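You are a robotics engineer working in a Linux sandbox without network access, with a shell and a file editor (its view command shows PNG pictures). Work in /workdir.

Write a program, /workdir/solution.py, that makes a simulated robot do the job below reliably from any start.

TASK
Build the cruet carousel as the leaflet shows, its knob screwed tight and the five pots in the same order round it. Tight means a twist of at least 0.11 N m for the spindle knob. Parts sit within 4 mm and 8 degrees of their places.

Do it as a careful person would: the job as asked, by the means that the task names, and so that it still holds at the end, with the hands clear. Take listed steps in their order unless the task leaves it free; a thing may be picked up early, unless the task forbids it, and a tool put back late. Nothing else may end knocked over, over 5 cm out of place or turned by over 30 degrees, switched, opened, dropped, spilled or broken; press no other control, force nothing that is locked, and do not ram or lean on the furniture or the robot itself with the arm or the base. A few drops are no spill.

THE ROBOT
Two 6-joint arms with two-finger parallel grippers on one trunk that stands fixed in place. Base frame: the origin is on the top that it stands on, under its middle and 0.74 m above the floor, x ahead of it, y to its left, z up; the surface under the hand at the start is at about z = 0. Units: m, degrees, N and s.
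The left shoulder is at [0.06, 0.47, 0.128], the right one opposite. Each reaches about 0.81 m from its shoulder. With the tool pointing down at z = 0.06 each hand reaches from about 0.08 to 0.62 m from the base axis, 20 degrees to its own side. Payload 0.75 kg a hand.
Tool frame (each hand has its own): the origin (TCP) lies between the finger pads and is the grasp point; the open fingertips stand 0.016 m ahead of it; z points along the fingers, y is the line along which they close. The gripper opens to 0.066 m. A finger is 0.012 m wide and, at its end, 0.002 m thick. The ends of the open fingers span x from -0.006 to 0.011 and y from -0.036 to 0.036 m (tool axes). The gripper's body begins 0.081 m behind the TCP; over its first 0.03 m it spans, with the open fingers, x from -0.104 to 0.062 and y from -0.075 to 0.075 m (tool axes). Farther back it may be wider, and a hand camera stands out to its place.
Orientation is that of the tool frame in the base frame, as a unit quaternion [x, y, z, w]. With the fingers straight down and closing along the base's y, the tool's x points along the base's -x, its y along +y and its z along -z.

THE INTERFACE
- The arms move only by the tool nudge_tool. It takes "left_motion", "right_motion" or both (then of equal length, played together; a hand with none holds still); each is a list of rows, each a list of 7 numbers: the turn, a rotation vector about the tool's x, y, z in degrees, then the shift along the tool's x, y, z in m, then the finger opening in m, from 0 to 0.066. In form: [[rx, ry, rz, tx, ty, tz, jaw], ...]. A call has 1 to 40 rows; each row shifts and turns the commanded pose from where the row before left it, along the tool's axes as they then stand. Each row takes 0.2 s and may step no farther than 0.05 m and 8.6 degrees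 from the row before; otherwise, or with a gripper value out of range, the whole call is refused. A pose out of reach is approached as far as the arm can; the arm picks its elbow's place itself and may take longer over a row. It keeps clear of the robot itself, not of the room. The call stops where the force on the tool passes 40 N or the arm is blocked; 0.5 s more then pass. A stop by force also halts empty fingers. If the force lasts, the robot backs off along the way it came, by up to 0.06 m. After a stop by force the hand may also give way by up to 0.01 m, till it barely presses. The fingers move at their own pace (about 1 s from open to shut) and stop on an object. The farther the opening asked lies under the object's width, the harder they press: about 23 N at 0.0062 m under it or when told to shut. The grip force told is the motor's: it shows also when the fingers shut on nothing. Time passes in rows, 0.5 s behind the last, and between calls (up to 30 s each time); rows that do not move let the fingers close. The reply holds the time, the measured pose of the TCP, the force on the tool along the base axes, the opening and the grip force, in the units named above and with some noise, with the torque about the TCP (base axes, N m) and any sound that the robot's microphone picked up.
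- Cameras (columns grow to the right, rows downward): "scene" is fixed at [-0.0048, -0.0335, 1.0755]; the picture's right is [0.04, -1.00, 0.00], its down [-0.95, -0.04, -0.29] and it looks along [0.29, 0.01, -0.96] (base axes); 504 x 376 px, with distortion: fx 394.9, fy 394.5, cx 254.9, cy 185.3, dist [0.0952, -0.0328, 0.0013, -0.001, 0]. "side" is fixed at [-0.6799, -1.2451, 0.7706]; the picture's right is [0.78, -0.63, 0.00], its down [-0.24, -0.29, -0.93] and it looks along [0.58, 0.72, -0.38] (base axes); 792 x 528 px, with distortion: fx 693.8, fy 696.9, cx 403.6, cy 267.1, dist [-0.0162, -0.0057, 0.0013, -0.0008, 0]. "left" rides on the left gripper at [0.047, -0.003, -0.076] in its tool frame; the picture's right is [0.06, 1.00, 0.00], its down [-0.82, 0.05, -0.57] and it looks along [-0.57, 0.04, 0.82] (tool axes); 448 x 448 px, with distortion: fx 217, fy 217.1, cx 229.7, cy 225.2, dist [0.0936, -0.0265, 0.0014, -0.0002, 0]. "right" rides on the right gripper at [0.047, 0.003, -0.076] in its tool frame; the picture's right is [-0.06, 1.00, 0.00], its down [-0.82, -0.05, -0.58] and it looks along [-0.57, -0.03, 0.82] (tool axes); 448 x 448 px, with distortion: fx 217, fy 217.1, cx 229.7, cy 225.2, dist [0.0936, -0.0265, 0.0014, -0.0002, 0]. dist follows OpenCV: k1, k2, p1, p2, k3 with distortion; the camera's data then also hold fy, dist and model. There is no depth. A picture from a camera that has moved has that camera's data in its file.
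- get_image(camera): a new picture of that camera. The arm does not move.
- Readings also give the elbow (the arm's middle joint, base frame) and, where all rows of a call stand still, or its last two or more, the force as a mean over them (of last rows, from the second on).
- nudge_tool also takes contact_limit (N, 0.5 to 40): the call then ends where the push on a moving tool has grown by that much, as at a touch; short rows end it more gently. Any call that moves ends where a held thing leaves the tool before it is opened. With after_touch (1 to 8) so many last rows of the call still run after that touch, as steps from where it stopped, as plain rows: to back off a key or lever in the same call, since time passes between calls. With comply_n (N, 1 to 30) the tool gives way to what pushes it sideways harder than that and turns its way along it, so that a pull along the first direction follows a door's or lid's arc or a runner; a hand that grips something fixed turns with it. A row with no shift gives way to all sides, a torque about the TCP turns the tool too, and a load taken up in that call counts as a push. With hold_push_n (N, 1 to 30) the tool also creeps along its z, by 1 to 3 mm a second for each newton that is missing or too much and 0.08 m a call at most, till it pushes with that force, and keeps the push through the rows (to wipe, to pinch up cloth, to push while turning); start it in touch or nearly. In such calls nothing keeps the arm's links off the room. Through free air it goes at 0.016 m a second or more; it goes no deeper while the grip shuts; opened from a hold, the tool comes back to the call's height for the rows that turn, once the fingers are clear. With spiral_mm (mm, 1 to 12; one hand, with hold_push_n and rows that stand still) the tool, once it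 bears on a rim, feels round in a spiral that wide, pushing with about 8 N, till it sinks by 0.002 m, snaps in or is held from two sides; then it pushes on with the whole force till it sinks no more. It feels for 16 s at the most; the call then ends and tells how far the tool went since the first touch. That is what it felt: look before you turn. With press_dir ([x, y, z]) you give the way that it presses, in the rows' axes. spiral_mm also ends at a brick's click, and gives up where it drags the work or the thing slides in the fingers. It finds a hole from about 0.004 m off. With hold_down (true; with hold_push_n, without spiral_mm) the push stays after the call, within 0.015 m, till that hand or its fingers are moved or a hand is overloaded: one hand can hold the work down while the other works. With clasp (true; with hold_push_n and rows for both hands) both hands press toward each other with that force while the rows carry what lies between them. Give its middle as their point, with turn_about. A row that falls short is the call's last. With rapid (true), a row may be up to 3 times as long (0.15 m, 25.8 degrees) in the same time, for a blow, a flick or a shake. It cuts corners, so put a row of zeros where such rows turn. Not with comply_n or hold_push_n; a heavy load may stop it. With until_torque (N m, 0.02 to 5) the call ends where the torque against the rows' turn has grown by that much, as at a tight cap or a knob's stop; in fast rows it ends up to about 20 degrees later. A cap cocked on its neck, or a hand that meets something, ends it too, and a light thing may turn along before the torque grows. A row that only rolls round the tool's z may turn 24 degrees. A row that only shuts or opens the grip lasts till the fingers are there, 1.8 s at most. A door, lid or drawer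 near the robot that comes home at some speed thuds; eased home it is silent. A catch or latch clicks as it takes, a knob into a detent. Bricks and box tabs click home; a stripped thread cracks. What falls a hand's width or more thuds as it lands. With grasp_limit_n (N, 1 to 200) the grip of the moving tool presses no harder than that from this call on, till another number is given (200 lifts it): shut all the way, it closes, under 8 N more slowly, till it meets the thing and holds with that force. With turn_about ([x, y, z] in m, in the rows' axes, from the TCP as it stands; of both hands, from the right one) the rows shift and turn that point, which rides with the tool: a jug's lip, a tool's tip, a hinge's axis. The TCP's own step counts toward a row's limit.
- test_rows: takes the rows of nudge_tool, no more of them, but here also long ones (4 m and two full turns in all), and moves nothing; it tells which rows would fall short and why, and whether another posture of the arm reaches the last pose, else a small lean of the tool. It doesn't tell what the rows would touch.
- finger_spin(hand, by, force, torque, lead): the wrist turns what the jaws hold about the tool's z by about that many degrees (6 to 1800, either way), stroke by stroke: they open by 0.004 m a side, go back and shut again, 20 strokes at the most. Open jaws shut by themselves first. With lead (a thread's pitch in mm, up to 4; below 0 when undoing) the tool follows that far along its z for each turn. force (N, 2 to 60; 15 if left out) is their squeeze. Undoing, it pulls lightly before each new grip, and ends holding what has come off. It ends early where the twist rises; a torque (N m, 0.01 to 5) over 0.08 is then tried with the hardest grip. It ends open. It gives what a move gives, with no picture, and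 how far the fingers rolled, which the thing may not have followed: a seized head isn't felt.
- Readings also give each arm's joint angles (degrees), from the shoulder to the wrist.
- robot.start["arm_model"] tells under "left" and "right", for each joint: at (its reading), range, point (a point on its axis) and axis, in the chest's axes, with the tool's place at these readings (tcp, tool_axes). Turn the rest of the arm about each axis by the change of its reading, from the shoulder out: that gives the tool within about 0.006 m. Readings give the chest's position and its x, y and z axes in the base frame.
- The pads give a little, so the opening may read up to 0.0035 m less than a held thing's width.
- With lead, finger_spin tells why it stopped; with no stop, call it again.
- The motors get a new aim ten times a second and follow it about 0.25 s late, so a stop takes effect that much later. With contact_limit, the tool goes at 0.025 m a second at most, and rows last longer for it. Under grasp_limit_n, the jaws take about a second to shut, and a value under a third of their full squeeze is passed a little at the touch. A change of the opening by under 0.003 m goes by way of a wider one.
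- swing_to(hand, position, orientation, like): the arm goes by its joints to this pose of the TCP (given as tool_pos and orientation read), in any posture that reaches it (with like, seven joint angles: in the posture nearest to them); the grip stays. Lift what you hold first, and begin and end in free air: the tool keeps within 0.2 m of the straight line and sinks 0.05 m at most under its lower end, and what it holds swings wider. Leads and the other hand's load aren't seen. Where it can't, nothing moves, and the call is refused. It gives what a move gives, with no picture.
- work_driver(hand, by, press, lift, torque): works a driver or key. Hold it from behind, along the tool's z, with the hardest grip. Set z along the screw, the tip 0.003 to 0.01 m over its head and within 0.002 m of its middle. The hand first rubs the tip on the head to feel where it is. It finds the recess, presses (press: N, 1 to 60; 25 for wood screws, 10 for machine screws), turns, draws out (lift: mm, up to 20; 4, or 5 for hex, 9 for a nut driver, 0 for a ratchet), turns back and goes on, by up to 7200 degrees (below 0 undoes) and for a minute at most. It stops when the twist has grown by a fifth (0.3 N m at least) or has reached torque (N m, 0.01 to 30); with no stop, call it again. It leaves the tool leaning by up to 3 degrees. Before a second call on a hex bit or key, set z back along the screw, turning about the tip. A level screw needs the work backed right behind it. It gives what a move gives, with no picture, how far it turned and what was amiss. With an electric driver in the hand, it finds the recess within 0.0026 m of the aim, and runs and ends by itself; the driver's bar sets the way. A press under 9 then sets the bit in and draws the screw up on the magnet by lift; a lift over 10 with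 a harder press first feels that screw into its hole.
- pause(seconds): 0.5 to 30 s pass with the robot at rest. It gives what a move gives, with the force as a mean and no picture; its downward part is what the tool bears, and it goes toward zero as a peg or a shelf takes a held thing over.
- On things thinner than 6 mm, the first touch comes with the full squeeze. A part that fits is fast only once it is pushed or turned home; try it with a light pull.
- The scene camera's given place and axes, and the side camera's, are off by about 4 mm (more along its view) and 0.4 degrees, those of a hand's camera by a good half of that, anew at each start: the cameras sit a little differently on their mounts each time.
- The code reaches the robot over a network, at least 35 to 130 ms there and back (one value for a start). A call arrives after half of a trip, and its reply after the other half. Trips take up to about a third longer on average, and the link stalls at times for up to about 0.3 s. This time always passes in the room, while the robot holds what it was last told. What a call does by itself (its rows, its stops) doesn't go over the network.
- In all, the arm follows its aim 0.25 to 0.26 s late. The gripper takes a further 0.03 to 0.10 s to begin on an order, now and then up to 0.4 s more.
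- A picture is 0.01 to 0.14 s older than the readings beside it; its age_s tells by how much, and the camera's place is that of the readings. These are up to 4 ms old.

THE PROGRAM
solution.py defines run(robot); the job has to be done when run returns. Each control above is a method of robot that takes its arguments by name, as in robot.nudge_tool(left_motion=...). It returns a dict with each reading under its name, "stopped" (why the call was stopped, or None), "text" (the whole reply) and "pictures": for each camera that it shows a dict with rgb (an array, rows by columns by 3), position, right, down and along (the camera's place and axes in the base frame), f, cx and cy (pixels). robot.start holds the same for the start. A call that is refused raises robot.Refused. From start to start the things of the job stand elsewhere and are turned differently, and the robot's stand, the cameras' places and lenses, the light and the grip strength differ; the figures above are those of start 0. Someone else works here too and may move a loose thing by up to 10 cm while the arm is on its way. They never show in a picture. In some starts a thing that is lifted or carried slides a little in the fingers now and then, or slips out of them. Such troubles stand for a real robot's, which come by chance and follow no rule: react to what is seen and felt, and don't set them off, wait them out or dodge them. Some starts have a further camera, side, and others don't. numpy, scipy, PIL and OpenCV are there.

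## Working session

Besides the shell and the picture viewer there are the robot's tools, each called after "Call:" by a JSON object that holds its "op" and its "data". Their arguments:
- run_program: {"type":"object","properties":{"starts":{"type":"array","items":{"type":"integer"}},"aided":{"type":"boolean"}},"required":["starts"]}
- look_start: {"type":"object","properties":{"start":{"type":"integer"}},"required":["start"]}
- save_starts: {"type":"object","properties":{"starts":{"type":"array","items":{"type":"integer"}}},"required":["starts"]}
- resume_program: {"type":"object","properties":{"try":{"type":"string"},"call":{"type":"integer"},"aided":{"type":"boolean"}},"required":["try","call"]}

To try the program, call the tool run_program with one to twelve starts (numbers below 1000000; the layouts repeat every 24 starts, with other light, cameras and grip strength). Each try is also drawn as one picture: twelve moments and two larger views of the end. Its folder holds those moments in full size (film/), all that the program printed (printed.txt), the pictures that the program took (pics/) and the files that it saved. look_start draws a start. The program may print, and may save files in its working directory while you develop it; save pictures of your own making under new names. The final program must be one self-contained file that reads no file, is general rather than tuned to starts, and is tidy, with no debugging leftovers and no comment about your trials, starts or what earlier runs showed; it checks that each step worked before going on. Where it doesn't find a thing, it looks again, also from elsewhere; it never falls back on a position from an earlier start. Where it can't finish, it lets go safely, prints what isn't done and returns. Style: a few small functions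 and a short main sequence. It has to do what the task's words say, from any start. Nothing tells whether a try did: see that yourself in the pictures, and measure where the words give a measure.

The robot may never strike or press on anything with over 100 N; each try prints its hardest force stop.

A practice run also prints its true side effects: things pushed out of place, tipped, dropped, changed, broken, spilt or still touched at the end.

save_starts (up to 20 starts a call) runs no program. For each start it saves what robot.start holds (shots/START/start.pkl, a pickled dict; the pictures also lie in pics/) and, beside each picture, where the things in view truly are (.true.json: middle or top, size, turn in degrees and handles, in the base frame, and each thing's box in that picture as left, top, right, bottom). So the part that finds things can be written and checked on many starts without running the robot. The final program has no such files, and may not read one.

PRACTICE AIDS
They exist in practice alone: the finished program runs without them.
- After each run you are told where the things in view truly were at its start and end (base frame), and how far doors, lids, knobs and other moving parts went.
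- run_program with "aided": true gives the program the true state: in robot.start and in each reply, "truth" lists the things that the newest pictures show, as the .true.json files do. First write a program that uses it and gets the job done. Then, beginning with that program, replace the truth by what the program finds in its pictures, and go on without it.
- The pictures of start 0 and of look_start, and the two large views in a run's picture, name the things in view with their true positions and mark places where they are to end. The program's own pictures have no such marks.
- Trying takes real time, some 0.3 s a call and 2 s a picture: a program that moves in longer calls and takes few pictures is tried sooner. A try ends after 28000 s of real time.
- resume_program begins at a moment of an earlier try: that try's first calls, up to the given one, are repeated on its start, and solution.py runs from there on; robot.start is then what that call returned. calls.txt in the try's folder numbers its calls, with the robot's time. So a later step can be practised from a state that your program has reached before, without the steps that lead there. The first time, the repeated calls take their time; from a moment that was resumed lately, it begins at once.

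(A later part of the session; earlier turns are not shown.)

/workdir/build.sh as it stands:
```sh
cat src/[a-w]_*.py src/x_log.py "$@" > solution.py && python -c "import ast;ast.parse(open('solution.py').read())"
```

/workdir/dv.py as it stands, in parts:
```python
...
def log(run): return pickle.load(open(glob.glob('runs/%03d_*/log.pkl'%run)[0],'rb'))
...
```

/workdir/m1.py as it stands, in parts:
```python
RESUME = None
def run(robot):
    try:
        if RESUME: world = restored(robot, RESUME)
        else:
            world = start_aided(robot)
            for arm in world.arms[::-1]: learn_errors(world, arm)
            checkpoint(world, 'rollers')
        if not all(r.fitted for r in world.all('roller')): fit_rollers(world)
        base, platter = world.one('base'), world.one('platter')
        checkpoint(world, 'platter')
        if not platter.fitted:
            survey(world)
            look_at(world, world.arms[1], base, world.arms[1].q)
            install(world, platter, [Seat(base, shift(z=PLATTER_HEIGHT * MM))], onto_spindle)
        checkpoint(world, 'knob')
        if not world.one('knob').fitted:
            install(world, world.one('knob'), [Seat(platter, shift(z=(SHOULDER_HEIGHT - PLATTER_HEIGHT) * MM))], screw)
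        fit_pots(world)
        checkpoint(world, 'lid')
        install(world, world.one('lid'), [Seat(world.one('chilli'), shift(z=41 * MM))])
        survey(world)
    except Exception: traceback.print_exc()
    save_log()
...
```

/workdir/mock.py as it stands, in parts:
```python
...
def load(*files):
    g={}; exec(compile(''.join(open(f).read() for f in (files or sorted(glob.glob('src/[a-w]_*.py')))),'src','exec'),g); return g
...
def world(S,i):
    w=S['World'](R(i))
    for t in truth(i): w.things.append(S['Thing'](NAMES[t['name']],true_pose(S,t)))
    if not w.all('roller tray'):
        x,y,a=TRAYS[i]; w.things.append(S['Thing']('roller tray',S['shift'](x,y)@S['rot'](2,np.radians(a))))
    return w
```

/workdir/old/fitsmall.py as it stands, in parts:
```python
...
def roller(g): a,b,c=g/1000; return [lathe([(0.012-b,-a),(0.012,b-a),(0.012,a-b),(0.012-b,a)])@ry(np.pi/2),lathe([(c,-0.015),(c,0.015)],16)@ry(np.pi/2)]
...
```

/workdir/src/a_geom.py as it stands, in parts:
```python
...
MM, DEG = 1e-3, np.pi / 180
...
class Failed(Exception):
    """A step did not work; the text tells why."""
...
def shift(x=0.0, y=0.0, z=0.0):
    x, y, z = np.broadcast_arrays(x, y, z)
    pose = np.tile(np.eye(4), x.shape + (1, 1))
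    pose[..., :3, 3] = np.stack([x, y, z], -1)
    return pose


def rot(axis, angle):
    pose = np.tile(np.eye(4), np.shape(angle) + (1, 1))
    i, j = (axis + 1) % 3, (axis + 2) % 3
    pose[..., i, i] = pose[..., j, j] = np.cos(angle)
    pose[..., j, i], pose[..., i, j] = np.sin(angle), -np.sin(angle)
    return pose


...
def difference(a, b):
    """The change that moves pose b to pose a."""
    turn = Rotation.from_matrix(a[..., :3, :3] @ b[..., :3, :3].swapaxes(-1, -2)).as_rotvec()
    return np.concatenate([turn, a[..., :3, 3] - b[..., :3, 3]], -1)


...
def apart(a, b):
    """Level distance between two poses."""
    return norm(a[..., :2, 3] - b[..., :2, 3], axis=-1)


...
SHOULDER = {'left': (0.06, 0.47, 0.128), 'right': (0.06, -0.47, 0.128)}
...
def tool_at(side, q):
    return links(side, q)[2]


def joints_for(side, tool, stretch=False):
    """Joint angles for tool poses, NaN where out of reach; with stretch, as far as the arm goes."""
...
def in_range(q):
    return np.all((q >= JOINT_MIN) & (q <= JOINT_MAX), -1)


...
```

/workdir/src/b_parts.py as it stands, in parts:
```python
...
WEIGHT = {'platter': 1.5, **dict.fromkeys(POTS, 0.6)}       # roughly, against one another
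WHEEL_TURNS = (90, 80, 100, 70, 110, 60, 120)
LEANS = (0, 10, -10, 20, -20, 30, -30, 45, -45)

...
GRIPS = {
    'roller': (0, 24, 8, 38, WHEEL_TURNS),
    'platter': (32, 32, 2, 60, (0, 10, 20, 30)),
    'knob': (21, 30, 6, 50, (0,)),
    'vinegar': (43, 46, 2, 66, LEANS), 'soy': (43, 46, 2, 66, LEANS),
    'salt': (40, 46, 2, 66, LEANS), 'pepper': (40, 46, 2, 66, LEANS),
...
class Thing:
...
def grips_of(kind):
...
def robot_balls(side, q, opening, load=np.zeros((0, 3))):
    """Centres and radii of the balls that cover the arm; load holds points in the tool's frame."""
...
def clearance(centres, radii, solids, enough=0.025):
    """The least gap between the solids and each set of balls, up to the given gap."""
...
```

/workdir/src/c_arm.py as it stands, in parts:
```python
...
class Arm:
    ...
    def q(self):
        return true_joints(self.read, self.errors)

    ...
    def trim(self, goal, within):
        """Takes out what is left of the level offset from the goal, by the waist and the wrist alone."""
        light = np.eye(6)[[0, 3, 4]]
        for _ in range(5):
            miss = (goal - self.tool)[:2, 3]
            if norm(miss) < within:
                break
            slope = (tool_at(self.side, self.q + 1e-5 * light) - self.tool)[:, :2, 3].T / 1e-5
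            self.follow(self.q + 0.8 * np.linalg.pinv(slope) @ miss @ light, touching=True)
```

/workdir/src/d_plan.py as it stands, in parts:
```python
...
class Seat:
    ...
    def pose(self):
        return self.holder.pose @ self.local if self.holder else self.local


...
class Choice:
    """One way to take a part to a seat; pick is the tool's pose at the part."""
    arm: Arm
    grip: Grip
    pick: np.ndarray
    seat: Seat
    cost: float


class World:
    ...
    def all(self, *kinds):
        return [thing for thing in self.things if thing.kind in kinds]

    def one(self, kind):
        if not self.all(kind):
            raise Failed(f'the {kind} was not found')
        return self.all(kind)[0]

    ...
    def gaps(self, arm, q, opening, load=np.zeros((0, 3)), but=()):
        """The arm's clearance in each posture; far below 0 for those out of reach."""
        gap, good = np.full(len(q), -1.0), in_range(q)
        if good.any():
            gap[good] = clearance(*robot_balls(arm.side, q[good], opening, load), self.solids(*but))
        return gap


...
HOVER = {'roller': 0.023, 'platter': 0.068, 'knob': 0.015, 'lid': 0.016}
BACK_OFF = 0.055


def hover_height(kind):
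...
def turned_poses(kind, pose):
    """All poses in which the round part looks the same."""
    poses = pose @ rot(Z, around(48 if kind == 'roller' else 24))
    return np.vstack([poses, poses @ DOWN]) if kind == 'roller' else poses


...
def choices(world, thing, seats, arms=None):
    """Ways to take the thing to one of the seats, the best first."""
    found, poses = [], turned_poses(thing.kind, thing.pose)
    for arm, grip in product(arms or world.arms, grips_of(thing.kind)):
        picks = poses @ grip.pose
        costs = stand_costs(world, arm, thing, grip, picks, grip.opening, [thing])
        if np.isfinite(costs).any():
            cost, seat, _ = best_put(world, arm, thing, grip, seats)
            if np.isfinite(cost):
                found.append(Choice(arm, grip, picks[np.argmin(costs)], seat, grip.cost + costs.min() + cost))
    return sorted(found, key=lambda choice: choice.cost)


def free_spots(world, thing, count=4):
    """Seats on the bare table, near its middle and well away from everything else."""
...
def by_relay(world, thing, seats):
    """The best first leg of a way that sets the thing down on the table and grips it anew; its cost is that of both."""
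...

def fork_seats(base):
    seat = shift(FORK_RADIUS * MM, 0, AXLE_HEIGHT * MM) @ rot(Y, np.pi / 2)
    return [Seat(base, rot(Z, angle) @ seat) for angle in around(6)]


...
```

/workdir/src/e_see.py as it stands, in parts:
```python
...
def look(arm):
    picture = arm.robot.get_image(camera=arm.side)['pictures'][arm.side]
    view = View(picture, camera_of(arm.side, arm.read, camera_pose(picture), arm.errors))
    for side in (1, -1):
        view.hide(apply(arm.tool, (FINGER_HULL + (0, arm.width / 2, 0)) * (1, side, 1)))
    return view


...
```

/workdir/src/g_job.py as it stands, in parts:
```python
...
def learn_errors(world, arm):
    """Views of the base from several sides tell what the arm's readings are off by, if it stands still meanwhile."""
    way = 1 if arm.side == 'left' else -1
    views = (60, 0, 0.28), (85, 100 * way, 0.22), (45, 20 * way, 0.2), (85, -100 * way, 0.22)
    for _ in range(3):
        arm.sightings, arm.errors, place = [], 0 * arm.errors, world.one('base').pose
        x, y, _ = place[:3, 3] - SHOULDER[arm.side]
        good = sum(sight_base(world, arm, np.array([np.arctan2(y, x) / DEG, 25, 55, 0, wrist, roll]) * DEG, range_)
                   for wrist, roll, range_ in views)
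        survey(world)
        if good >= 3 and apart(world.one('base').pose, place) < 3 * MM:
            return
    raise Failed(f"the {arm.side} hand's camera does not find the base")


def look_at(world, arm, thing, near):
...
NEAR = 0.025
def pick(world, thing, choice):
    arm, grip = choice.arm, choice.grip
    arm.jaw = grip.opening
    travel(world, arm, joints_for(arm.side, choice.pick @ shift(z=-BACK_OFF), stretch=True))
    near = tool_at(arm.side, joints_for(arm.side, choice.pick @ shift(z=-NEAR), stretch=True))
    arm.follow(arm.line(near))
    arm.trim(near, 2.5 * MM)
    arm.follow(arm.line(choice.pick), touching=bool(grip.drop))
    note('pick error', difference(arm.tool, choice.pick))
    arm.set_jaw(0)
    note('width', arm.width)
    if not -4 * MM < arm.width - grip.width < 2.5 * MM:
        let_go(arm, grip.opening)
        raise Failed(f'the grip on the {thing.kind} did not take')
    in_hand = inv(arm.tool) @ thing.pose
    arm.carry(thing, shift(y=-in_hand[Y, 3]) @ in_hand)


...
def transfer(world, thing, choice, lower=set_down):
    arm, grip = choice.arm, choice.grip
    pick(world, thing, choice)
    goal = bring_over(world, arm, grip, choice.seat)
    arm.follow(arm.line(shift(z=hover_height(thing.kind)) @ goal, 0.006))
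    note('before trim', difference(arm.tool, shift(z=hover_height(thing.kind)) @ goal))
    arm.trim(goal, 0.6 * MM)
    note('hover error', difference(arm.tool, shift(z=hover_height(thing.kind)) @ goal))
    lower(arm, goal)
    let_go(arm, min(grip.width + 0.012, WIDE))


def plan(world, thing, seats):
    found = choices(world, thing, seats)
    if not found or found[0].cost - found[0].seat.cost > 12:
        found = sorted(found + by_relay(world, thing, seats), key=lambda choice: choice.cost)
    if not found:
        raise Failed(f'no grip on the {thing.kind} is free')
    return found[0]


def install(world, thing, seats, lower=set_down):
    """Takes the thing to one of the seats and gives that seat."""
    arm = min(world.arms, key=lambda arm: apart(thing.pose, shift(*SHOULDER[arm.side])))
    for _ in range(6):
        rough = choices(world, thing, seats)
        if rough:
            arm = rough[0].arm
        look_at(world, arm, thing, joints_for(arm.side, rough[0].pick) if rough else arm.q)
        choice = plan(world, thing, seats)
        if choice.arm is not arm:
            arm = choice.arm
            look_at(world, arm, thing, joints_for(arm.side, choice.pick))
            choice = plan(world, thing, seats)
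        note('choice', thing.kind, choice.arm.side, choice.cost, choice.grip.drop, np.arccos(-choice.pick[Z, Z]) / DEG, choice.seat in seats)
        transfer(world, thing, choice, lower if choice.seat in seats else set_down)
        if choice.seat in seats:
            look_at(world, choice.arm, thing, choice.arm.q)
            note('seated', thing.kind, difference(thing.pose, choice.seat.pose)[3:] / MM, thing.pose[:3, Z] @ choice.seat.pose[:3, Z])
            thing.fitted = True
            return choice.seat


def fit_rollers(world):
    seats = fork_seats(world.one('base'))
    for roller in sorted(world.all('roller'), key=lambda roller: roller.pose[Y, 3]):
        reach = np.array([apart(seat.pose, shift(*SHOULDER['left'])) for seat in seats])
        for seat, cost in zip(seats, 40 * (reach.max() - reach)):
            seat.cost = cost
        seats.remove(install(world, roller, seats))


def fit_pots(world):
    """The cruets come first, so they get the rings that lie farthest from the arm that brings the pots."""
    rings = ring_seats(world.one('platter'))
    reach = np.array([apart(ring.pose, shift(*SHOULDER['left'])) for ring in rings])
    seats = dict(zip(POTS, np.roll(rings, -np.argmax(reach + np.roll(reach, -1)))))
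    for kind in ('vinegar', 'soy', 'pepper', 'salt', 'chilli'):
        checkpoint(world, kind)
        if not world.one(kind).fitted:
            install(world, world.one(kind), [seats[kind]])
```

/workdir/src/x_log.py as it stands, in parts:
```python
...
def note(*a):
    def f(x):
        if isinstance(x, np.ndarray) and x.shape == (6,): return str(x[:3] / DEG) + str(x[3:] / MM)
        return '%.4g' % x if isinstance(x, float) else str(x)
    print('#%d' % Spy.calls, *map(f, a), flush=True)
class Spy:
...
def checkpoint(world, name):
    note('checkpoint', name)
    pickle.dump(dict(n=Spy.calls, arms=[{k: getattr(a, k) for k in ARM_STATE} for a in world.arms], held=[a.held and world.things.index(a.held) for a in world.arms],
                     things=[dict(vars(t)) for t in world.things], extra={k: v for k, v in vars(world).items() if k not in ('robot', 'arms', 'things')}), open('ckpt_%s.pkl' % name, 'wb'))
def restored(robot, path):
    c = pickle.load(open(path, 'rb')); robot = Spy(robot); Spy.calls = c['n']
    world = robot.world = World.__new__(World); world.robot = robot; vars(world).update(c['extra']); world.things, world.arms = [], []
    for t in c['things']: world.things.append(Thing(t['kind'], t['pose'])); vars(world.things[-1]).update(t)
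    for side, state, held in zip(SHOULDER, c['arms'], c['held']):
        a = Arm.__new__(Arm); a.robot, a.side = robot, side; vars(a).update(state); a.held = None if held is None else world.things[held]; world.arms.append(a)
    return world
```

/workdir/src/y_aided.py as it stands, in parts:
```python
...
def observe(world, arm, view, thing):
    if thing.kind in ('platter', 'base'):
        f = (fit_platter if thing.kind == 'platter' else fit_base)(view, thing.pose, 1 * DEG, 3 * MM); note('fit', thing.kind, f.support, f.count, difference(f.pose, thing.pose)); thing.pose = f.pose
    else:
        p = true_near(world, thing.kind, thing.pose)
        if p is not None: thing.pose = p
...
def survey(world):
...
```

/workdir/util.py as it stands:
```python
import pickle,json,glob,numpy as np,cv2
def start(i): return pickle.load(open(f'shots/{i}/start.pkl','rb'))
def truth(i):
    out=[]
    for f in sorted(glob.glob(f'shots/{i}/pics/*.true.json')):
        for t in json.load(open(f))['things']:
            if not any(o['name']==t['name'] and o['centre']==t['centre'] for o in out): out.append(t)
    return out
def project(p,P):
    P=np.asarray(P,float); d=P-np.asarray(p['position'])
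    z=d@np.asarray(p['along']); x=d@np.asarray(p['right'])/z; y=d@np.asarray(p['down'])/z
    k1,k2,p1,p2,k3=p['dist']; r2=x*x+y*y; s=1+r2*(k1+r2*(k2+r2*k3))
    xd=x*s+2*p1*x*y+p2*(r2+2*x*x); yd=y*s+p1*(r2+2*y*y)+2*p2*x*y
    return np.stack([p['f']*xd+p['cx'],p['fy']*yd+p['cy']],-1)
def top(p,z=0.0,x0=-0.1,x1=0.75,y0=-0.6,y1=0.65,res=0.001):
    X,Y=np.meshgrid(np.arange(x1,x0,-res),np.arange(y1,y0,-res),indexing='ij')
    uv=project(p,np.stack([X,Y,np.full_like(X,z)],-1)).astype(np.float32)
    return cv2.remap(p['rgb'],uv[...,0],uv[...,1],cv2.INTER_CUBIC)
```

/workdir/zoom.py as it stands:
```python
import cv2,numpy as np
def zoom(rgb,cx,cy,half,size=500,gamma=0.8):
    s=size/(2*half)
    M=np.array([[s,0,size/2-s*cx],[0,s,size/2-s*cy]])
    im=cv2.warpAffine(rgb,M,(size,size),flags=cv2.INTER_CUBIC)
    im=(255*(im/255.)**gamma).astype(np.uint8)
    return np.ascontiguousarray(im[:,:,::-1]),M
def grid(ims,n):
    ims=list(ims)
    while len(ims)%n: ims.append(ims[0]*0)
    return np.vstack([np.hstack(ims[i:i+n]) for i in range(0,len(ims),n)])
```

Call:
{"op": "run_program", "data": {"starts": [0], "aided": true}}

```text
start 0: the program ran to its end; ended at 153 s after 82 calls; force stops 0; side effects: none; picture: runs/010_start0/film.png
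truly, at the start (base frame, m): cruet stand base middle [0.29, -0.037, 0.051], turned -93.0 degrees; roller middle [0.093, 0.25, 0.012], turned -102.0 degrees; roller middle [0.448, 0.191, 0.017], turned 45.0 degrees; roller middle [0.44, 0.326, 0.017], turned -90.0 degrees; roller middle [0.391, 0.155, 0.017], turned -55.0 degrees; roller middle [0.544, 0.195, 0.012], turned 6.0 degrees; roller middle [0.45, 0.011, 0.012], turned 167.0 degrees; cruet platter middle [0.361, -0.325, 0.028], turned -90.0 degrees; soy cruet middle [0.556, 0.274, 0.043], turned 97.0 degrees; vinegar cruet middle [0.36, 0.269, 0.048], turned 161.0 degrees; salt shaker middle [0.06, 0.155, 0.032], turned -53.0 degrees; pepper shaker middle [0.386, 0.448, 0.032], turned -172.0 degrees; chilli pot middle [0.062, 0.33, 0.023], turned -141.0 degrees; chilli pot lid middle [0.086, -0.194, 0.014], turned 171.0 degrees; spindle knob middle [0.084, -0.061, 0.014], turned -60.0 degrees; platter tray middle [0.321, -0.325, 0.006], turned -90.0 degrees
truly, at the end (base frame, m): cruet stand base middle [0.29, -0.037, 0.051], turned -93.0 degrees; roller middle [0.093, 0.25, 0.012], turned -102.0 degrees; roller middle [0.228, 0.004, 0.032], turned 147.0 degrees; roller middle [0.44, 0.326, 0.017], turned -90.0 degrees; roller middle [0.225, -0.071, 0.032], turned -153.0 degrees; roller middle [0.638, 0.196, 0.012], turned 5.0 degrees; roller middle [0.356, -0.004, 0.032], turned 27.0 degrees; cruet platter middle [0.361, -0.325, 0.028], turned -90.0 degrees; soy cruet middle [0.556, 0.274, 0.043], turned 97.0 degrees; vinegar cruet middle [0.36, 0.269, 0.048], turned 160.0 degrees; salt shaker middle [0.06, 0.155, 0.032], turned -53.0 degrees; pepper shaker middle [0.386, 0.448, 0.032], turned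 -172.0 degrees; chilli pot middle [0.062, 0.33, 0.023], turned -141.0 degrees; chilli pot lid middle [0.086, -0.194, 0.014], turned 171.0 degrees; spindle knob middle [0.084, -0.061, 0.014], turned -60.0 degrees; roller tray middle [0.321, 0.245, 0.013], turned -90.0 degrees
95 578 [ 0.   -0.04  1.04][ 0.21  0.4  -0.12]
#23 cal 1.206 [-1.3   0.48 -0.33  3.28  0.02 -0.41 -0.09 -0.04 -0.07 -0.03 -0.03] [2.11 0.93 0.84]
#25 checkpoint rollers
#27 choice roller left 7.43 0 10 True
#31 pick error [0.27 0.08 0.27][ 0.92  0.21 -0.85]
#32 width 0.0226
#34 fit base 0.9073 453 [-0.1   0.05  0.1 ][-1.28  1.04 -0.32]
#34 held roller off [-1.28  1.04 -0.32] slip in tool [-2.51  0.65  0.38] axis 25.59 27
#35 before trim [ 0.06 -0.    0.14][-0.05 -0.03  0.79]
#35 hover error [ 0.06 -0.    0.14][-0.05 -0.03  0.79]
#36 put error [ 0.03  0.06 -0.52][-0.42  0.1   0.89]
#40 seated roller [ 0.4  -0.65  0.73] 0.9998
#42 choice roller left 5.163 0 0 True
#45 pick error [ 0.01  0.06 -0.22][-1.12 -1.18 -0.03]
#46 width 0.0228
#48 fit base 0.8758 491 [-0.09  0.12 -0.02][ 1.1  -1.23  0.36]
#48 held roller off [-0.18 -0.18  0.05] slip in tool [1.19 1.27 1.06] axis -154.4 -154
#49 before trim [ 0.17 -0.11 -0.04][-0.02  0.76 -3.97]
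#53 hover error [0.37 0.05 0.1 ][ 0.05  0.29 -8.81]
#54 put error [-0.18 -0.    0.08][ 0.68 -0.91  3.38]
#58 seated roller [ 1.94 -1.39 -0.05] 0.9998
#60 choice roller left 8.177 0 0 True
#63 pick error [ 0.07 -0.2  -0.35][-0.16 -1.36  1.69]
#64 width 0.0226
#67 fit base 0.7736 477 [ 0.1  -0.06 -0.02][-0.5  -0.87  0.15]
#67 held roller off [-0.67 -1.05  0.2 ] slip in tool [1.87 0.3  2.15] axis 145.6 146
#68 before trim [ 0.19 -0.15 -0.37][-0.12  0.13  0.82]
#68 hover error [ 0.19 -0.15 -0.37][-0.12  0.13  0.82]
#69 put error [-0.46  0.01  0.08][-0.03 -1.14  2.71]
#73 seated roller [0.2  0.35 0.05] 0.9998
#75 choice roller left 9.027 0 20 True
#79 pick error [ 0.06 -0.08 -0.32][1.7  0.45 3.27]
#80 width 0.0002
Traceback (most recent call last):
  File "solution.py", line 1197, in run
    if not all(r.fitted for r in world.all('roller')): fit_rollers(world)
                                                       ~~~~~~~~~~~^^^^^^^
  File "solution.py", line 1080, in fit_rollers
    seats.remove(install(world, roller, seats))
                 ~~~~~~~^^^^^^^^^^^^^^^^^^^^^^
  File "solution.py", line 1066, in install
    transfer(world, thing, choice, lower if choice.seat in seats else set_down)
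    ~~~~~~~~^^^^^^^^^^^^^^^^^^^^^^^^^^^^^^^^^^^^^^^^^^^^^^^^^^^^^^^^^^^^^^^^^^^
  File "solution.py", line 1033, in transfer
    pick(world, thing, choice)
    ~~~~^^^^^^^^^^^^^^^^^^^^^^
  File "solution.py", line 994, in pick
    raise Failed(f'the grip on the {thing.kind} did not take')
<run_path>.Failed: the grip on the roller did not take
```

```bash
cd /workdir && head -22 runs/010*/printed.txt; cat > t3.py <<'E'
from dv import *
L=log(int(sys.argv[1])); a,b=int(sys.argv[2]),int(sys.argv[3]); side=sys.argv[4] if len(sys.argv)>4 else 'left'
for e,nx in zip(L,L[1:]):
    if a<=e['n']<=b and 'arms' in nx:
        s=nx['arms'][side]; rows=e['kw'].get(side+'_motion')
        print(e['n'],e['name'],len(rows) if rows else '', 't',e['r'].get('t'),'read',s['read']/DEG,'lag',(s['read']-s['aim'])/DEG,'way',s['way'],'tcp',tool_at(side,s['read'])[:3,3]/MM,'aim',tool_at(side,s['aim'])[:3,3]/MM)
E
python t3.py 10 46 58
```

```text
#5 ['base', 'chilli', 'knob', 'lid', 'pepper', 'platter', 'platter tray', 'roller', 'roller', 'roller', 'roller', 'roller', 'roller', 'roller tray', 'salt', 'soy', 'vinegar']
#7 sight right 0.8649 496 [-0.22  3.14 -2.34][-7.63 -5.44 -1.97]
#7 cal 0.2582 [ 1.7  -0.59  0.72 -2.5  -1.69 -0.57 -0.03  0.04  0.04 -0.04 -0.01] [0.37 0.15 0.23]
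#9 sight right 0.8455 563 [-0.47 -0.24  2.18][-0.14 -2.53  1.32]
#9 cal 0.8006 [ 1.56 -0.74  0.8  -2.08 -1.89 -1.64  0.59 -0.07  0.22  0.01 -0.02] [ 0.86 -0.28  0.1 ]
#11 sight right 0.884 586 [ 0.12 -0.    0.89][-0.27  0.59  0.4 ]
#11 cal 0.8263 [ 1.54 -0.8   0.74 -2.07 -1.81 -1.59  0.89 -0.15  0.24  0.03 -0.02] [ 0.91 -0.36  0.27]
#13 sight right 0.8621 573 [-0.02  0.05 -0.04][-0.42  0.07 -0.14]
#13 cal 0.7728 [ 1.53 -0.79  0.76 -2.08 -1.86 -1.59  0.84 -0.08  0.22  0.02 -0.02] [ 0.81 -0.27  0.02]
#17 sight left 0.8495 545 [-1.1   3.1  -1.47][-11.33  -5.89   3.62]
#17 cal 0.3272 [-1.07 -0.56  1.56  3.14 -1.19  0.47 -0.03  0.08 -0.05 -0.05  0.01] [ 0.77 -0.11  0.32]
#19 sight left 0.8111 577 [-0.28 -0.17 -0.98][-1.12  3.5  -0.37]
#19 cal 0.7633 [-1.18  0.17  0.27  3.11 -0.44  0.84  0.03  0.02 -0.01 -0.12 -0.01] [2.31 1.28 0.37]
#21 sight left 0.8698 599 [-0.25 -0.05 -0.46][ 0.66  0.65 -0.38]
#21 cal 1.205 [-1.28  0.46 -0.26  3.26 -0.02 -0.27 -0.1  -0.04 -0.07 -0.04 -0.03] [2.   0.99 0.8 ]
#23 sight left 0.8495 578 [ 0.   -0.04  1.04][ 0.21  0.4  -0.12]
#23 cal 1.206 [-1.3   0.48 -0.33  3.28  0.02 -0.41 -0.09 -0.04 -0.07 -0.03 -0.03] [2.11 0.93 0.84]
#25 checkpoint rollers
#27 choice roller left 7.43 0 10 True
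#31 pick error [0.27 0.08 0.27][ 0.92  0.21 -0.85]
#32 width 0.0226
#34 fit base 0.9073 453 [-0.1   0.05  0.1 ][-1.28  1.04 -0.32]
46 nudge_tool 1 t 93.2 read [-42.53  27.72  89.92  -3.51  62.35  11.9 ] lag [-0.1   0.36 -0.07  0.01  0.21 -0.05] way [-1.  1.  1.  1. -1.  1.] tcp [390.64 151.98  26.76] aim [391.89 151.94  29.29]
47 nudge_tool 23 t 98.7 read [-72.32  47.86  43.62  -3.11  88.64  81.4 ] lag [ 0.02  0.49  0.27  0.12 -0.24  0.07] way [-1.  1.  1.  1. -1.  1.] tcp [220.42 -68.93  77.38] aim [220.01 -69.65  83.64]
48 get_image  t None read [-72.32  47.86  43.62  -3.11  88.64  81.4 ] lag [ 0.02  0.49  0.27  0.12 -0.24  0.07] way [ 1.  1.  1. -1. -1. -1.] tcp [220.42 -68.93  77.38] aim [220.01 -69.65  83.64]
49 nudge_tool 3 t 100.2 read [-72.31  47.94  46.32  -3.3   85.86  81.1 ] lag [-0.3   0.47  0.8   0.28 -0.51  0.24] way [ 1.  1.  1. -1. -1. -1.] tcp [219.72 -68.65  62.48] aim [222.12 -69.81  71.35]
50 nudge_tool 1 t 101.0 read [-72.3   48.02  46.23  -3.3   85.88  81.1 ] lag [-0.27  0.55  0.71  0.29 -0.17  0.24] way [ 1.  1.  1. -1. -1. -1.] tcp [219.92 -68.77  62.17] aim [222.31 -70.91  71.37]
51 nudge_tool 1 t 101.8 read [-72.29  48.45  45.54  -3.3   86.17  81.  ] lag [-0.24  0.98  0.02  0.29  0.3   0.14] way [ 1.  1.  1. -1.  1. -1.] tcp [220.32 -69.86  61.58] aim [222.24 -71.58  71.38]
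52 nudge_tool 1 t 102.6 read [-72.27  48.53  46.09  -3.39  86.03  81.  ] lag [-0.19  1.06  0.57  0.21 -0.51  0.14] way [ 1.  1.  1. -1. -1. -1.] tcp [219.7  -68.23  57.88] aim [221.23 -69.46  71.35]
53 nudge_tool 1 t 103.3 read [-72.29  48.5   46.2   -3.4   85.66  81.  ] lag [-0.18  1.03  0.68  0.21 -0.01  0.14] way [ 1.  1.  1. -1. -1.  1.] tcp [219.81 -69.15  57.66] aim [221.96 -72.38  71.4 ]
54 nudge_tool 3 t 104.5 read [-72.22  48.66  47.96  -3.51  83.19  81.1 ] lag [-0.12  0.82 -0.63  0.15  0.72 -0.23] way [ 1.  1.  1. -1. -1.  1.] tcp [220.53 -70.37  46.88] aim [221.55 -71.2   51.73]
55 nudge_tool 1 t 105.6 read [-72.2   48.72  48.32  -3.6   82.57  81.1 ] lag [-0.1   0.88 -0.27  0.06  0.11 -0.23] way [ 1. -1. -1. -1.  1.  1.] tcp [220.62 -70.96  44.46] aim [221.55 -71.2   51.73]
56 nudge_tool 4 t 107.0 read [-72.15  48.03  39.24  -3.58  92.18  81.3 ] lag [-0.09  3.01  0.92  0.07 -0.39 -0.01] way [-1. -1.  1.  1. -1. -1.] tcp [221.21 -71.37  98.68] aim [222.51 -73.17 133.33]
57 nudge_tool 6 t 108.9 read [-73.15  35.9   51.86  -3.02  82.12  44.2 ] lag [ 0.1   2.68  0.22 -0.06  0.03  0.38] way [-1. -1.  1.  1. -1. -1.] tcp [212.22 -68.41 150.87] aim [211.26 -67.72 178.39]
58 get_image  t None read [-73.15  35.9   51.86  -3.02  82.12  44.2 ] lag [ 0.1   2.68  0.22 -0.06  0.03  0.38] way [ 1. -1.  1. -1. -1. -1.] tcp [212.22 -68.41 150.87] aim [211.26 -67.72 178.39]
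```

```bash
cd /workdir && python - <<'E'
s=open('src/g_job.py').read()
s=s.replace('''    near = tool_at(arm.side, joints_for(arm.side, choice.pick @ shift(z=-NEAR), stretch=True))
''','''    planned = thing.pose
    observe(world, arm, look(arm), thing)
    if apart(thing.pose, planned) > 0.008:
        raise Failed(f'the {thing.kind} has been moved')
    choice.pick = shift(*(thing.pose - planned)[:3, 3]) @ choice.pick
    near = tool_at(arm.side, joints_for(arm.side, choice.pick @ shift(z=-NEAR), stretch=True))
''')
s=s.replace('''        transfer(world, thing, choice, lower if choice.seat in seats else set_down)
''','''        try:
            transfer(world, thing, choice, lower if choice.seat in seats else set_down)
        except Failed as trouble:
            note('TROUBLE', trouble)
            if arm.held:
                raise
            survey(world)
            continue
''')
s=s.replace("    for roller in sorted(world.all('roller'), key=lambda roller: roller.pose[Y, 3]):\n","    for roller in sorted(world.all('roller'), key=lambda roller: roller.pose[Y, 3]):\n")
s=s.replace("arm.trim(goal, 0.6 * MM)","arm.trim(goal, 1 * MM)")
open('src/g_job.py','w').write(s)
s=open('src/c_arm.py').read()
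s=s.replace("for _ in range(5):\n            miss","for _ in range(3):\n            miss")
open('src/c_arm.py','w').write(s)
E
sed -i "s#^RESUME = None#RESUME = '/workdir/runs/010_start0/ckpt_rollers.pkl'#" m1.py; ls runs/010*/; sh build.sh src/y_aided.py m1.py; sed -n 20,28p runs/010*/calls.txt | cut -c1-150
```

```text
calls.txt
ckpt_rollers.pkl
film
film.png
log.pkl
pics
printed.txt
solution.py
20 38.8 s nudge_tool
21 38.9 s get_image
22 43.6 s nudge_tool
23 43.7 s get_image
24 48.3 s nudge_tool
25 48.3 s get_image
26 55.8 s nudge_tool
27 55.9 s get_image
28 59.0 s nudge_tool
```

Call:
{"op": "resume_program", "data": {"try": "010_start0", "call": 25, "aided": true}}

```text
start 0: the program ran to its end; ended at 152 s after 56 calls; force stops 0; side effects: none; picture: runs/011_start0/film.png
truly, at the start (base frame, m): cruet stand base middle [0.29, -0.037, 0.051], turned -93.0 degrees; roller middle [0.093, 0.25, 0.012], turned -102.0 degrees; roller middle [0.448, 0.191, 0.017], turned 45.0 degrees; roller middle [0.44, 0.326, 0.017], turned -90.0 degrees; roller middle [0.391, 0.155, 0.017], turned -55.0 degrees; roller middle [0.544, 0.195, 0.012], turned 6.0 degrees; roller middle [0.45, 0.011, 0.012], turned 167.0 degrees; cruet platter middle [0.361, -0.325, 0.028], turned -90.0 degrees; soy cruet middle [0.556, 0.274, 0.043], turned 97.0 degrees; vinegar cruet middle [0.36, 0.269, 0.048], turned 161.0 degrees; salt shaker middle [0.06, 0.155, 0.032], turned -53.0 degrees; pepper shaker middle [0.386, 0.448, 0.032], turned -172.0 degrees; chilli pot middle [0.062, 0.33, 0.023], turned -141.0 degrees; chilli pot lid middle [0.086, -0.194, 0.014], turned 171.0 degrees; spindle knob middle [0.084, -0.061, 0.014], turned -60.0 degrees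; platter tray middle [0.321, -0.325, 0.006], turned -90.0 degrees
truly, at the end (base frame, m): cruet stand base middle [0.29, -0.037, 0.051], turned -93.0 degrees; roller middle [0.093, 0.25, 0.012], turned -102.0 degrees; roller middle [0.228, 0.004, 0.032], turned 147.0 degrees; roller middle [0.44, 0.326, 0.017], turned -90.0 degrees; roller middle [0.224, -0.07, 0.032], turned -153.0 degrees; roller middle [0.638, 0.196, 0.012], turned 5.0 degrees; roller middle [0.357, -0.004, 0.032], turned 27.0 degrees; cruet platter middle [0.361, -0.325, 0.028], turned -90.0 degrees; soy cruet middle [0.556, 0.274, 0.043], turned 97.0 degrees; vinegar cruet middle [0.36, 0.269, 0.048], turned 160.0 degrees; salt shaker middle [0.06, 0.155, 0.032], turned -53.0 degrees; pepper shaker middle [0.386, 0.448, 0.032], turned -172.0 degrees; chilli pot middle [0.062, 0.33, 0.023], turned -141.0 degrees; chilli pot lid middle [0.086, -0.194, 0.014], turned 171.0 degrees; spindle knob middle [0.084, -0.061, 0.014], turned -60.0 degrees; cruet carousel leaflet middle [0.606, -0.052, 0.133], turned -94.0 degrees
#27 choice roller left 7.43 0 10 True
#32 pick error [0.23 0.03 0.33][ 1.79 -0.08 -0.55]
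#33 width 0.0227
#35 fit base 0.9055 455 [-0.09  0.07  0.09][-1.25  1.1  -0.44]
#35 held roller off [-1.25  1.1  -0.44] slip in tool [-2.19  0.3   0.84] axis 25.79 26
#36 before trim [-0.01  0.02 -0.06][-0.49 -0.35 -1.81]
#36 hover error [-0.01  0.02 -0.06][-0.49 -0.35 -1.81]
#37 put error [-0.21  0.18 -0.13][-0.1   0.01 -0.45]
#41 seated roller [ 1.36 -0.69  0.87] 0.9998
#43 choice roller left 5.163 0 0 True
#47 pick error [ 0.15  0.04 -0.31][-0.21  0.38 -1.03]
#48 width 0.0226
#50 fit base 0.8566 495 [-0.15  0.06  0.  ][ 1.01 -1.33  0.52]
#50 held roller off [-0.24 -0.23  0.08] slip in tool [1.89 0.52 1.13] axis -154.5 -153
#51 before trim [ 0.15 -0.15 -0.09][ 0.6   1.   -1.42]
#52 hover error [ 0.08 -0.06 -0.11][ 0.1   0.73 -1.84]
#53 put error [-0.23 -0.15  0.2 ][ 0.56 -0.81  0.75]
#57 seated roller [ 1.02 -0.35 -0.06] 0.9998
#59 choice roller left 8.176 0 0 True
#63 pick error [-0.02 -0.16 -0.4 ][-0.19 -0.66  0.25]
#64 width 0.0224
#67 fit base 0.7532 470 [ 0.15  0.02 -0.06][-0.44 -1.06  0.18]
#67 held roller off [-0.68 -1.29  0.26] slip in tool [1.59 0.59 1.26] axis 145.9 147
#68 before trim [0.13 0.2  0.42][-0.13  0.86 -0.33]
#68 hover error [0.13 0.2  0.42][-0.13  0.86 -0.33]
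#69 put error [-0.27 -0.26 -0.13][-0.72 -0.93  1.1 ]
#73 seated roller [ 0.16  0.56 -0.05] 0.9998
#75 choice roller left 9.029 0 20 True
#77 TROUBLE the roller has been moved
#79 MOVED roller [36.  0.  0.]
Traceback (most recent call last):
  File "solution.py", line 1209, in run
    if not all(r.fitted for r in world.all('roller')): fit_rollers(world)
                                                       ~~~~~~~~~~~^^^^^^^
  File "solution.py", line 1092, in fit_rollers
    seats.remove(install(world, roller, seats))
                 ~~~~~~~^^^^^^^^^^^^^^^^^^^^^^
  File "solution.py", line 1065, in install
    choice = plan(world, thing, seats)
  File "solution.py", line 1053, in plan
    raise Failed(f'no grip on the {thing.kind} is free')
<run_path>.Failed: no grip on the roller is free
```

```bash
cd /workdir && cat > t4.py <<'E'
import mock,glob,numpy as np,time,pickle,sys
S=mock.load(*sorted(glob.glob('src/[a-x]_*.py'))); globals().update(S)
class R: start={}; Refused=Exception
w=restored(R(),'runs/010_start0/ckpt_rollers.pkl')
r=min(w.all('roller'),key=lambda t:apart(t.pose,shift(.544,.195))); r.pose=shift(.094)@r.pose
w.things.append(Thing('leaflet',shift(.606,-.052,0)@rot(2,-4*DEG)@shift(-0.0965,0,0)))
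seats=fork_seats(w.one('base'))
for turns in [(90, 80, 100, 70, 110, 60, 120),(90, 80, 100, 70, 110, 60, 120,50,130,40,140)]:
    S['GRIPS']['roller']=(0,24,8,38,turns)
    t=time.time()
    for c in choices(w,r,seats): print(c.arm.side,c.cost,c.grip.cost,np.arccos(-c.pick[2,2])/DEG)
    print(time.time()-t)
    for g in grips_of('roller'):
        p=turned_poses('roller',r.pose)@g.pose; q=joints_for('left',p); ok=in_range(q)&(p[:,2,2]<-.5)
        print(g.cost,ok.sum(),w.gaps(w.arms[0],q[ok],g.opening,but=[r])/MM)
E
python t4.py
```

```text
0.2713298797607422
0.0 5 [-39.3  -40.36 -41.57 -42.92  -5.38]
0.5 2 [ -5.61 -18.78]
0.5 6 [-16.98 -18.33 -19.83 -21.46 -23.19 -24.99]
1.0 6 [-39.76 -19.5  -12.47 -23.13 -34.83 -45.7 ]
1.0 8 [-44.72 -22.14 -16.74  -8.53  -7.92  -9.06 -21.63 -33.58]
1.5 10 [-47.2  -36.09 -27.37 -22.2  -27.85 -33.27 -43.79 -54.23 -63.49 -70.45]
1.5 10 [-42.89 -53.72 -63.35 -39.29 -26.9  -21.48 -22.01 -19.43 -26.18 -36.59]
4.0 8 [-17.04 -18.82 -14.46  -7.28 -21.45 -17.72 -21.16 -11.55]
0.40080928802490234
0.0 5 [-39.3  -40.36 -41.57 -42.92  -5.38]
0.5 2 [ -5.61 -18.78]
0.5 6 [-16.98 -18.33 -19.83 -21.46 -23.19 -24.99]
1.0 6 [-39.76 -19.5  -12.47 -23.13 -34.83 -45.7 ]
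1.0 8 [-44.72 -22.14 -16.74  -8.53  -7.92  -9.06 -21.63 -33.58]
1.5 10 [-47.2  -36.09 -27.37 -22.2  -27.85 -33.27 -43.79 -54.23 -63.49 -70.45]
1.5 10 [-42.89 -53.72 -63.35 -39.29 -26.9  -21.48 -22.01 -19.43 -26.18 -36.59]
2.0 7 [-24.48 -35.79 -44.11 -49.21 -54.63 -60.26 -66.02]
2.0 8 [-45.47 -51.78 -57.31 -63.09 -73.55 -29.38 -26.49 -34.5 ]
2.5 8 [-28.34 -32.47 -37.   -41.86 -46.97 -52.23 -57.56 -62.86]
2.5 8 [-38.5  -43.47 -48.72 -54.15 -59.68 -65.2  -27.39 -33.89]
4.0 8 [-17.04 -18.82 -14.46  -7.28 -21.45 -17.72 -21.16 -11.55]
```

```bash
cd /workdir && python - <<'E'
s=open('src/d_plan.py').read()
s=s.replace('''    """One way to take a part to a seat; pick is the tool's pose at the part."""
    arm: Arm
''','''    """One way to take a part to a seat; pick is the tool's pose at the part."""
    thing: Thing
    arm: Arm
''')
s=s.replace("found.append(Choice(arm, grip,","found.append(Choice(thing, arm, grip,")
s=s.replace('''def fork_seats(base):''','''def ways_for(world, thing, seats):
    """Ways to the seats, the best first: straight there or, if that is awkward, by way of the table."""
    found = choices(world, thing, seats)
    if not found or found[0].cost - found[0].seat.cost > AWKWARD:
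        found = sorted(found + by_relay(world, thing, seats), key=lambda choice: choice.cost)
    return found


def next_move(world, thing, seats):
    """The move that brings the thing nearer to its seat; it may be that of a loose neighbour which is in the way."""
    found = ways_for(world, thing, seats)
    if not found or found[0].cost - found[0].seat.cost > AWKWARD:
        everything = world.things
        loose = [other for other in world.all(*GRIPS) if not other.fitted and other is not thing]
        world.things = [other for other in everything if other not in loose]
        freed = ways_for(world, thing, seats)
        world.things = everything
        if freed and (not found or freed[0].cost < found[0].cost - 6):
            arm, stands = freed[0].arm, freed[0].pick @ shift(z=-BACK_OFF * np.linspace(0, 1, 4))
            balls = robot_balls(arm.side, joints_for(arm.side, stands, stretch=True), freed[0].grip.opening)
            gap, other = min(((clearance(*balls, other.solids).min(), other) for other in loose), key=lambda pair: pair[0])
            if gap < 4 * MM:
                found = choices(world, other, free_spots(world, other))[:1] + found
    if not found:
        raise Failed(f'no grip on the {thing.kind} is free')
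    return found[0]


def fork_seats(base):''')
s=s.replace("BACK_OFF = 0.055\n","BACK_OFF = 0.055\nAWKWARD = 12            # a cost above which other ways are tried\n")
open('src/d_plan.py','w').write(s)
s=open('src/b_parts.py').read()
s=s.replace("WHEEL_TURNS = (90, 80, 100, 70, 110, 60, 120)","WHEEL_TURNS = (90, 80, 100, 70, 110, 60, 120, 50, 130)")
s=s.replace("LEANS = (0, 10, -10, 20, -20, 30, -30, 45, -45)","LEANS = (0, 10, -10, 20, -20, 30, -30, 40, -40, 50, -50)")
open('src/b_parts.py','w').write(s)
s=open('src/g_job.py').read()
a=s.index('def plan('); b=s.index('def fit_pots')
s=s[:a]+'''def install(world, thing, seats, lower=set_down):
    """Takes the thing to one of the seats and gives that seat."""
    checkpoint(world, '%d_%s' % (Spy.calls, thing.kind))
    for _ in range(8):
        rough = next_move(world, thing, seats)
        look_at(world, rough.arm, rough.thing, joints_for(rough.arm.side, rough.pick))
        choice = next_move(world, thing, seats)
        if (choice.arm, choice.thing) != (rough.arm, rough.thing):
            continue
        note('choice', choice.thing.kind, choice.arm.side, choice.cost, choice.grip.drop, np.arccos(-choice.pick[Z, Z]) / DEG, choice.seat in seats)
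        try:
            transfer(world, choice.thing, choice, lower if choice.seat in seats else set_down)
        except Failed as trouble:
            note('TROUBLE', trouble)
            if choice.arm.held:
                raise
            survey(world)
            continue
        if choice.seat in seats:
            look_at(world, choice.arm, thing, choice.arm.q)
            note('seated', thing.kind, difference(thing.pose, choice.seat.pose)[3:] / MM, thing.pose[:3, Z] @ choice.seat.pose[:3, Z])
            thing.fitted = True
            return choice.seat
    raise Failed(f'the {thing.kind} did not go to its place')


def fit_rollers(world):
    for roller in sorted(world.all('roller'), key=lambda roller: roller.pose[Y, 3]):
        seats = [seat for seat in fork_seats(world.one('base'))
                 if not any(other.fitted and apart(other.pose, seat.pose) < 0.02 for other in world.all('roller'))]
        if not roller.fitted:
            reach = np.array([apart(seat.pose, shift(*SHOULDER['left'])) for seat in seats])
            for seat, cost in zip(seats, 40 * (reach.max() - reach)):
                seat.cost = cost
            install(world, roller, seats)


'''+s[b:]
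s=s.replace("        checkpoint(world, kind)\n","")
open('src/g_job.py','w').write(s)
s=open('m1.py').read()
s=s.replace("        checkpoint(world, 'platter')\n","").replace("        checkpoint(world, 'knob')\n","").replace("        checkpoint(world, 'lid')\n","")
s=s.replace("        if RESUME: world = restored(robot, RESUME)\n","        if RESUME:\n            world = restored(robot, RESUME)\n            if not world.all('leaflet'): world.things.append(Thing('leaflet',shift(.606,-.052,0)@rot(2,-4*DEG)@shift(-0.0965,0,0)))\n")
open('m1.py','w').write(s)
E
cat >> t4.py <<'E'
t=time.time(); c=next_move(w,r,seats); print(c.thing.kind,c.arm.side,c.cost,c.seat.pose[:3,3],time.time()-t)
E
sed -i 's/^for turns in .*/for turns in []:/' t4.py; python t4.py;  sh build.sh src/y_aided.py m1.py
```

```text
soy left 0.3157310967019437 [0.13 0.02 0.  ] 27.55739426612854
```

Call:
{"op": "resume_program", "data": {"try": "010_start0", "call": 25, "aided": true}}

```text
start 0: the program ran to its end; ended at 571 s after 157 calls; force stops 0; side effects: none; picture: runs/012_start0/film.png
truly, at the start (base frame, m): cruet stand base middle [0.29, -0.037, 0.051], turned -93.0 degrees; roller middle [0.093, 0.25, 0.012], turned -102.0 degrees; roller middle [0.448, 0.191, 0.017], turned 45.0 degrees; roller middle [0.44, 0.326, 0.017], turned -90.0 degrees; roller middle [0.391, 0.155, 0.017], turned -55.0 degrees; roller middle [0.544, 0.195, 0.012], turned 6.0 degrees; roller middle [0.45, 0.011, 0.012], turned 167.0 degrees; cruet platter middle [0.361, -0.325, 0.028], turned -90.0 degrees; soy cruet middle [0.556, 0.274, 0.043], turned 97.0 degrees; vinegar cruet middle [0.36, 0.269, 0.048], turned 161.0 degrees; salt shaker middle [0.06, 0.155, 0.032], turned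 -53.0 degrees; pepper shaker middle [0.386, 0.448, 0.032], turned -172.0 degrees; chilli pot middle [0.062, 0.33, 0.023], turned -141.0 degrees; chilli pot lid middle [0.086, -0.194, 0.014], turned 171.0 degrees; spindle knob middle [0.084, -0.061, 0.014], turned -60.0 degrees; platter tray middle [0.321, -0.325, 0.006], turned -90.0 degrees
truly, at the end (base frame, m): cruet stand base middle [0.289, -0.035, 0.051], turned -94.0 degrees; roller middle [0.293, 0.039, 0.032], turned 86.0 degrees; roller middle [0.227, 0.006, 0.032], turned 146.0 degrees; roller middle [0.285, -0.109, 0.032], turned -94.0 degrees; roller middle [0.223, -0.068, 0.032], turned -153.0 degrees; roller middle [0.351, -0.076, 0.032], turned -34.0 degrees; roller middle [0.356, -0.002, 0.032], turned 26.0 degrees; cruet platter middle [0.289, -0.035, 0.067], turned -52.0 degrees; soy cruet middle [0.623, 0.208, 0.043], turned 95.0 degrees; vinegar cruet middle [0.36, 0.269, 0.048], turned 160.0 degrees; salt shaker middle [0.06, 0.155, 0.032], turned -53.0 degrees; pepper shaker middle [0.386, 0.448, 0.032], turned -172.0 degrees; chilli pot middle [0.062, 0.33, 0.023], turned -141.0 degrees; chilli pot lid middle [0.086, -0.194, 0.014], turned 171.0 degrees; spindle knob middle [0.289, -0.035, 0.11], turned -119.0 degrees; roller tray middle [0.321, 0.245, 0.013], turned -90.0 degrees
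289, -0.035, 0.111], 'size': [0.03, 0.03, 0.028], 'yaw': -153.0, 'tilt': 0, 'foot_top_z': [0.097, 0.125]}]
#176 STOPPED finger_spin the arm has no room for the strokes
#176 t: 468.5 [  -0.28    2.17 -164.18][-3.4  -5.86  9.97]
#177 [{'name': 'spindle knob', 'centre': [0.289, -0.035, 0.111], 'size': [0.03, 0.03, 0.028], 'yaw': -157.0, 'tilt': 0, 'foot_top_z': [0.097, 0.125]}]
#178 STOPPED finger_spin the arm has no room for the strokes
#178 t: 504.9 [  0.69  -1.46 179.87][-4.55 -6.45 14.55]
#179 [{'name': 'spindle knob', 'centre': [0.289, -0.035, 0.111], 'size': [0.03, 0.03, 0.028], 'yaw': 98.0, 'tilt': 0, 'foot_top_z': [0.097, 0.125]}]
#180 t: 570.1 [  1.79  -2.27 178.95][-3.95 -5.13  6.88]
#181 [{'name': 'spindle knob', 'centre': [0.289, -0.035, 0.11], 'size': [0.03, 0.03, 0.028], 'yaw': -119.0, 'tilt': 0, 'foot_top_z': [0.096, 0.124]}]
#182 TROUBLE the right arm does not reach
Traceback (most recent call last):
  File "solution.py", line 1089, in install
    transfer(world, choice.thing, choice, lower if choice.seat in seats else set_down)
    ~~~~~~~~^^^^^^^^^^^^^^^^^^^^^^^^^^^^^^^^^^^^^^^^^^^^^^^^^^^^^^^^^^^^^^^^^^^^^^^^^^
  File "solution.py", line 1075, in transfer
    let_go(arm, min(grip.width + 0.012, WIDE))
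    ~~~~~~^^^^^^^^^^^^^^^^^^^^^^^^^^^^^^^^^^^^
  File "solution.py", line 1040, in let_go
    arm.follow(arm.line(arm.tool @ shift(z=-BACK_OFF), 0.02))
               ~~~~~~~~^^^^^^^^^^^^^^^^^^^^^^^^^^^^^^^^^^^^^
  File "solution.py", line 415, in line
    raise Failed(f'the {self.side} arm does not reach')
<run_path>.Failed: the right arm does not reach

During handling of the above exception, another exception occurred:

Traceback (most recent call last):
  File "solution.py", line 1237, in run
    install(world, world.one('knob'), [Seat(platter, shift(z=(SHOULDER_HEIGHT - PLATTER_HEIGHT) * MM))], screw)
    ~~~~~~~^^^^^^^^^^^^^^^^^^^^^^^^^^^^^^^^^^^^^^^^^^^^^^^^^^^^^^^^^^^^^^^^^^^^^^^^^^^^^^^^^^^^^^^^^^^^^^^^^^^^
  File "solution.py", line 1094, in install
    survey(world)
    ~~~~~~^^^^^^^
  File "solution.py", line 1212, in survey
    if travel_between(arm.q, PARKED) > 0.1: travel(world, arm, PARKED)
                                            ~~~~~~^^^^^^^^^^^^^^^^^^^^
  File "solution.py", line 567, in travel
    legs = route(world, arm, lead_in[-1] if len(lead_in) else arm.q, goal, but=but)
  File "solution.py", line 551, in route
    raise Failed(f'no free way for the {arm.side} arm')
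<run_path>.Failed: no free way for the right arm
```

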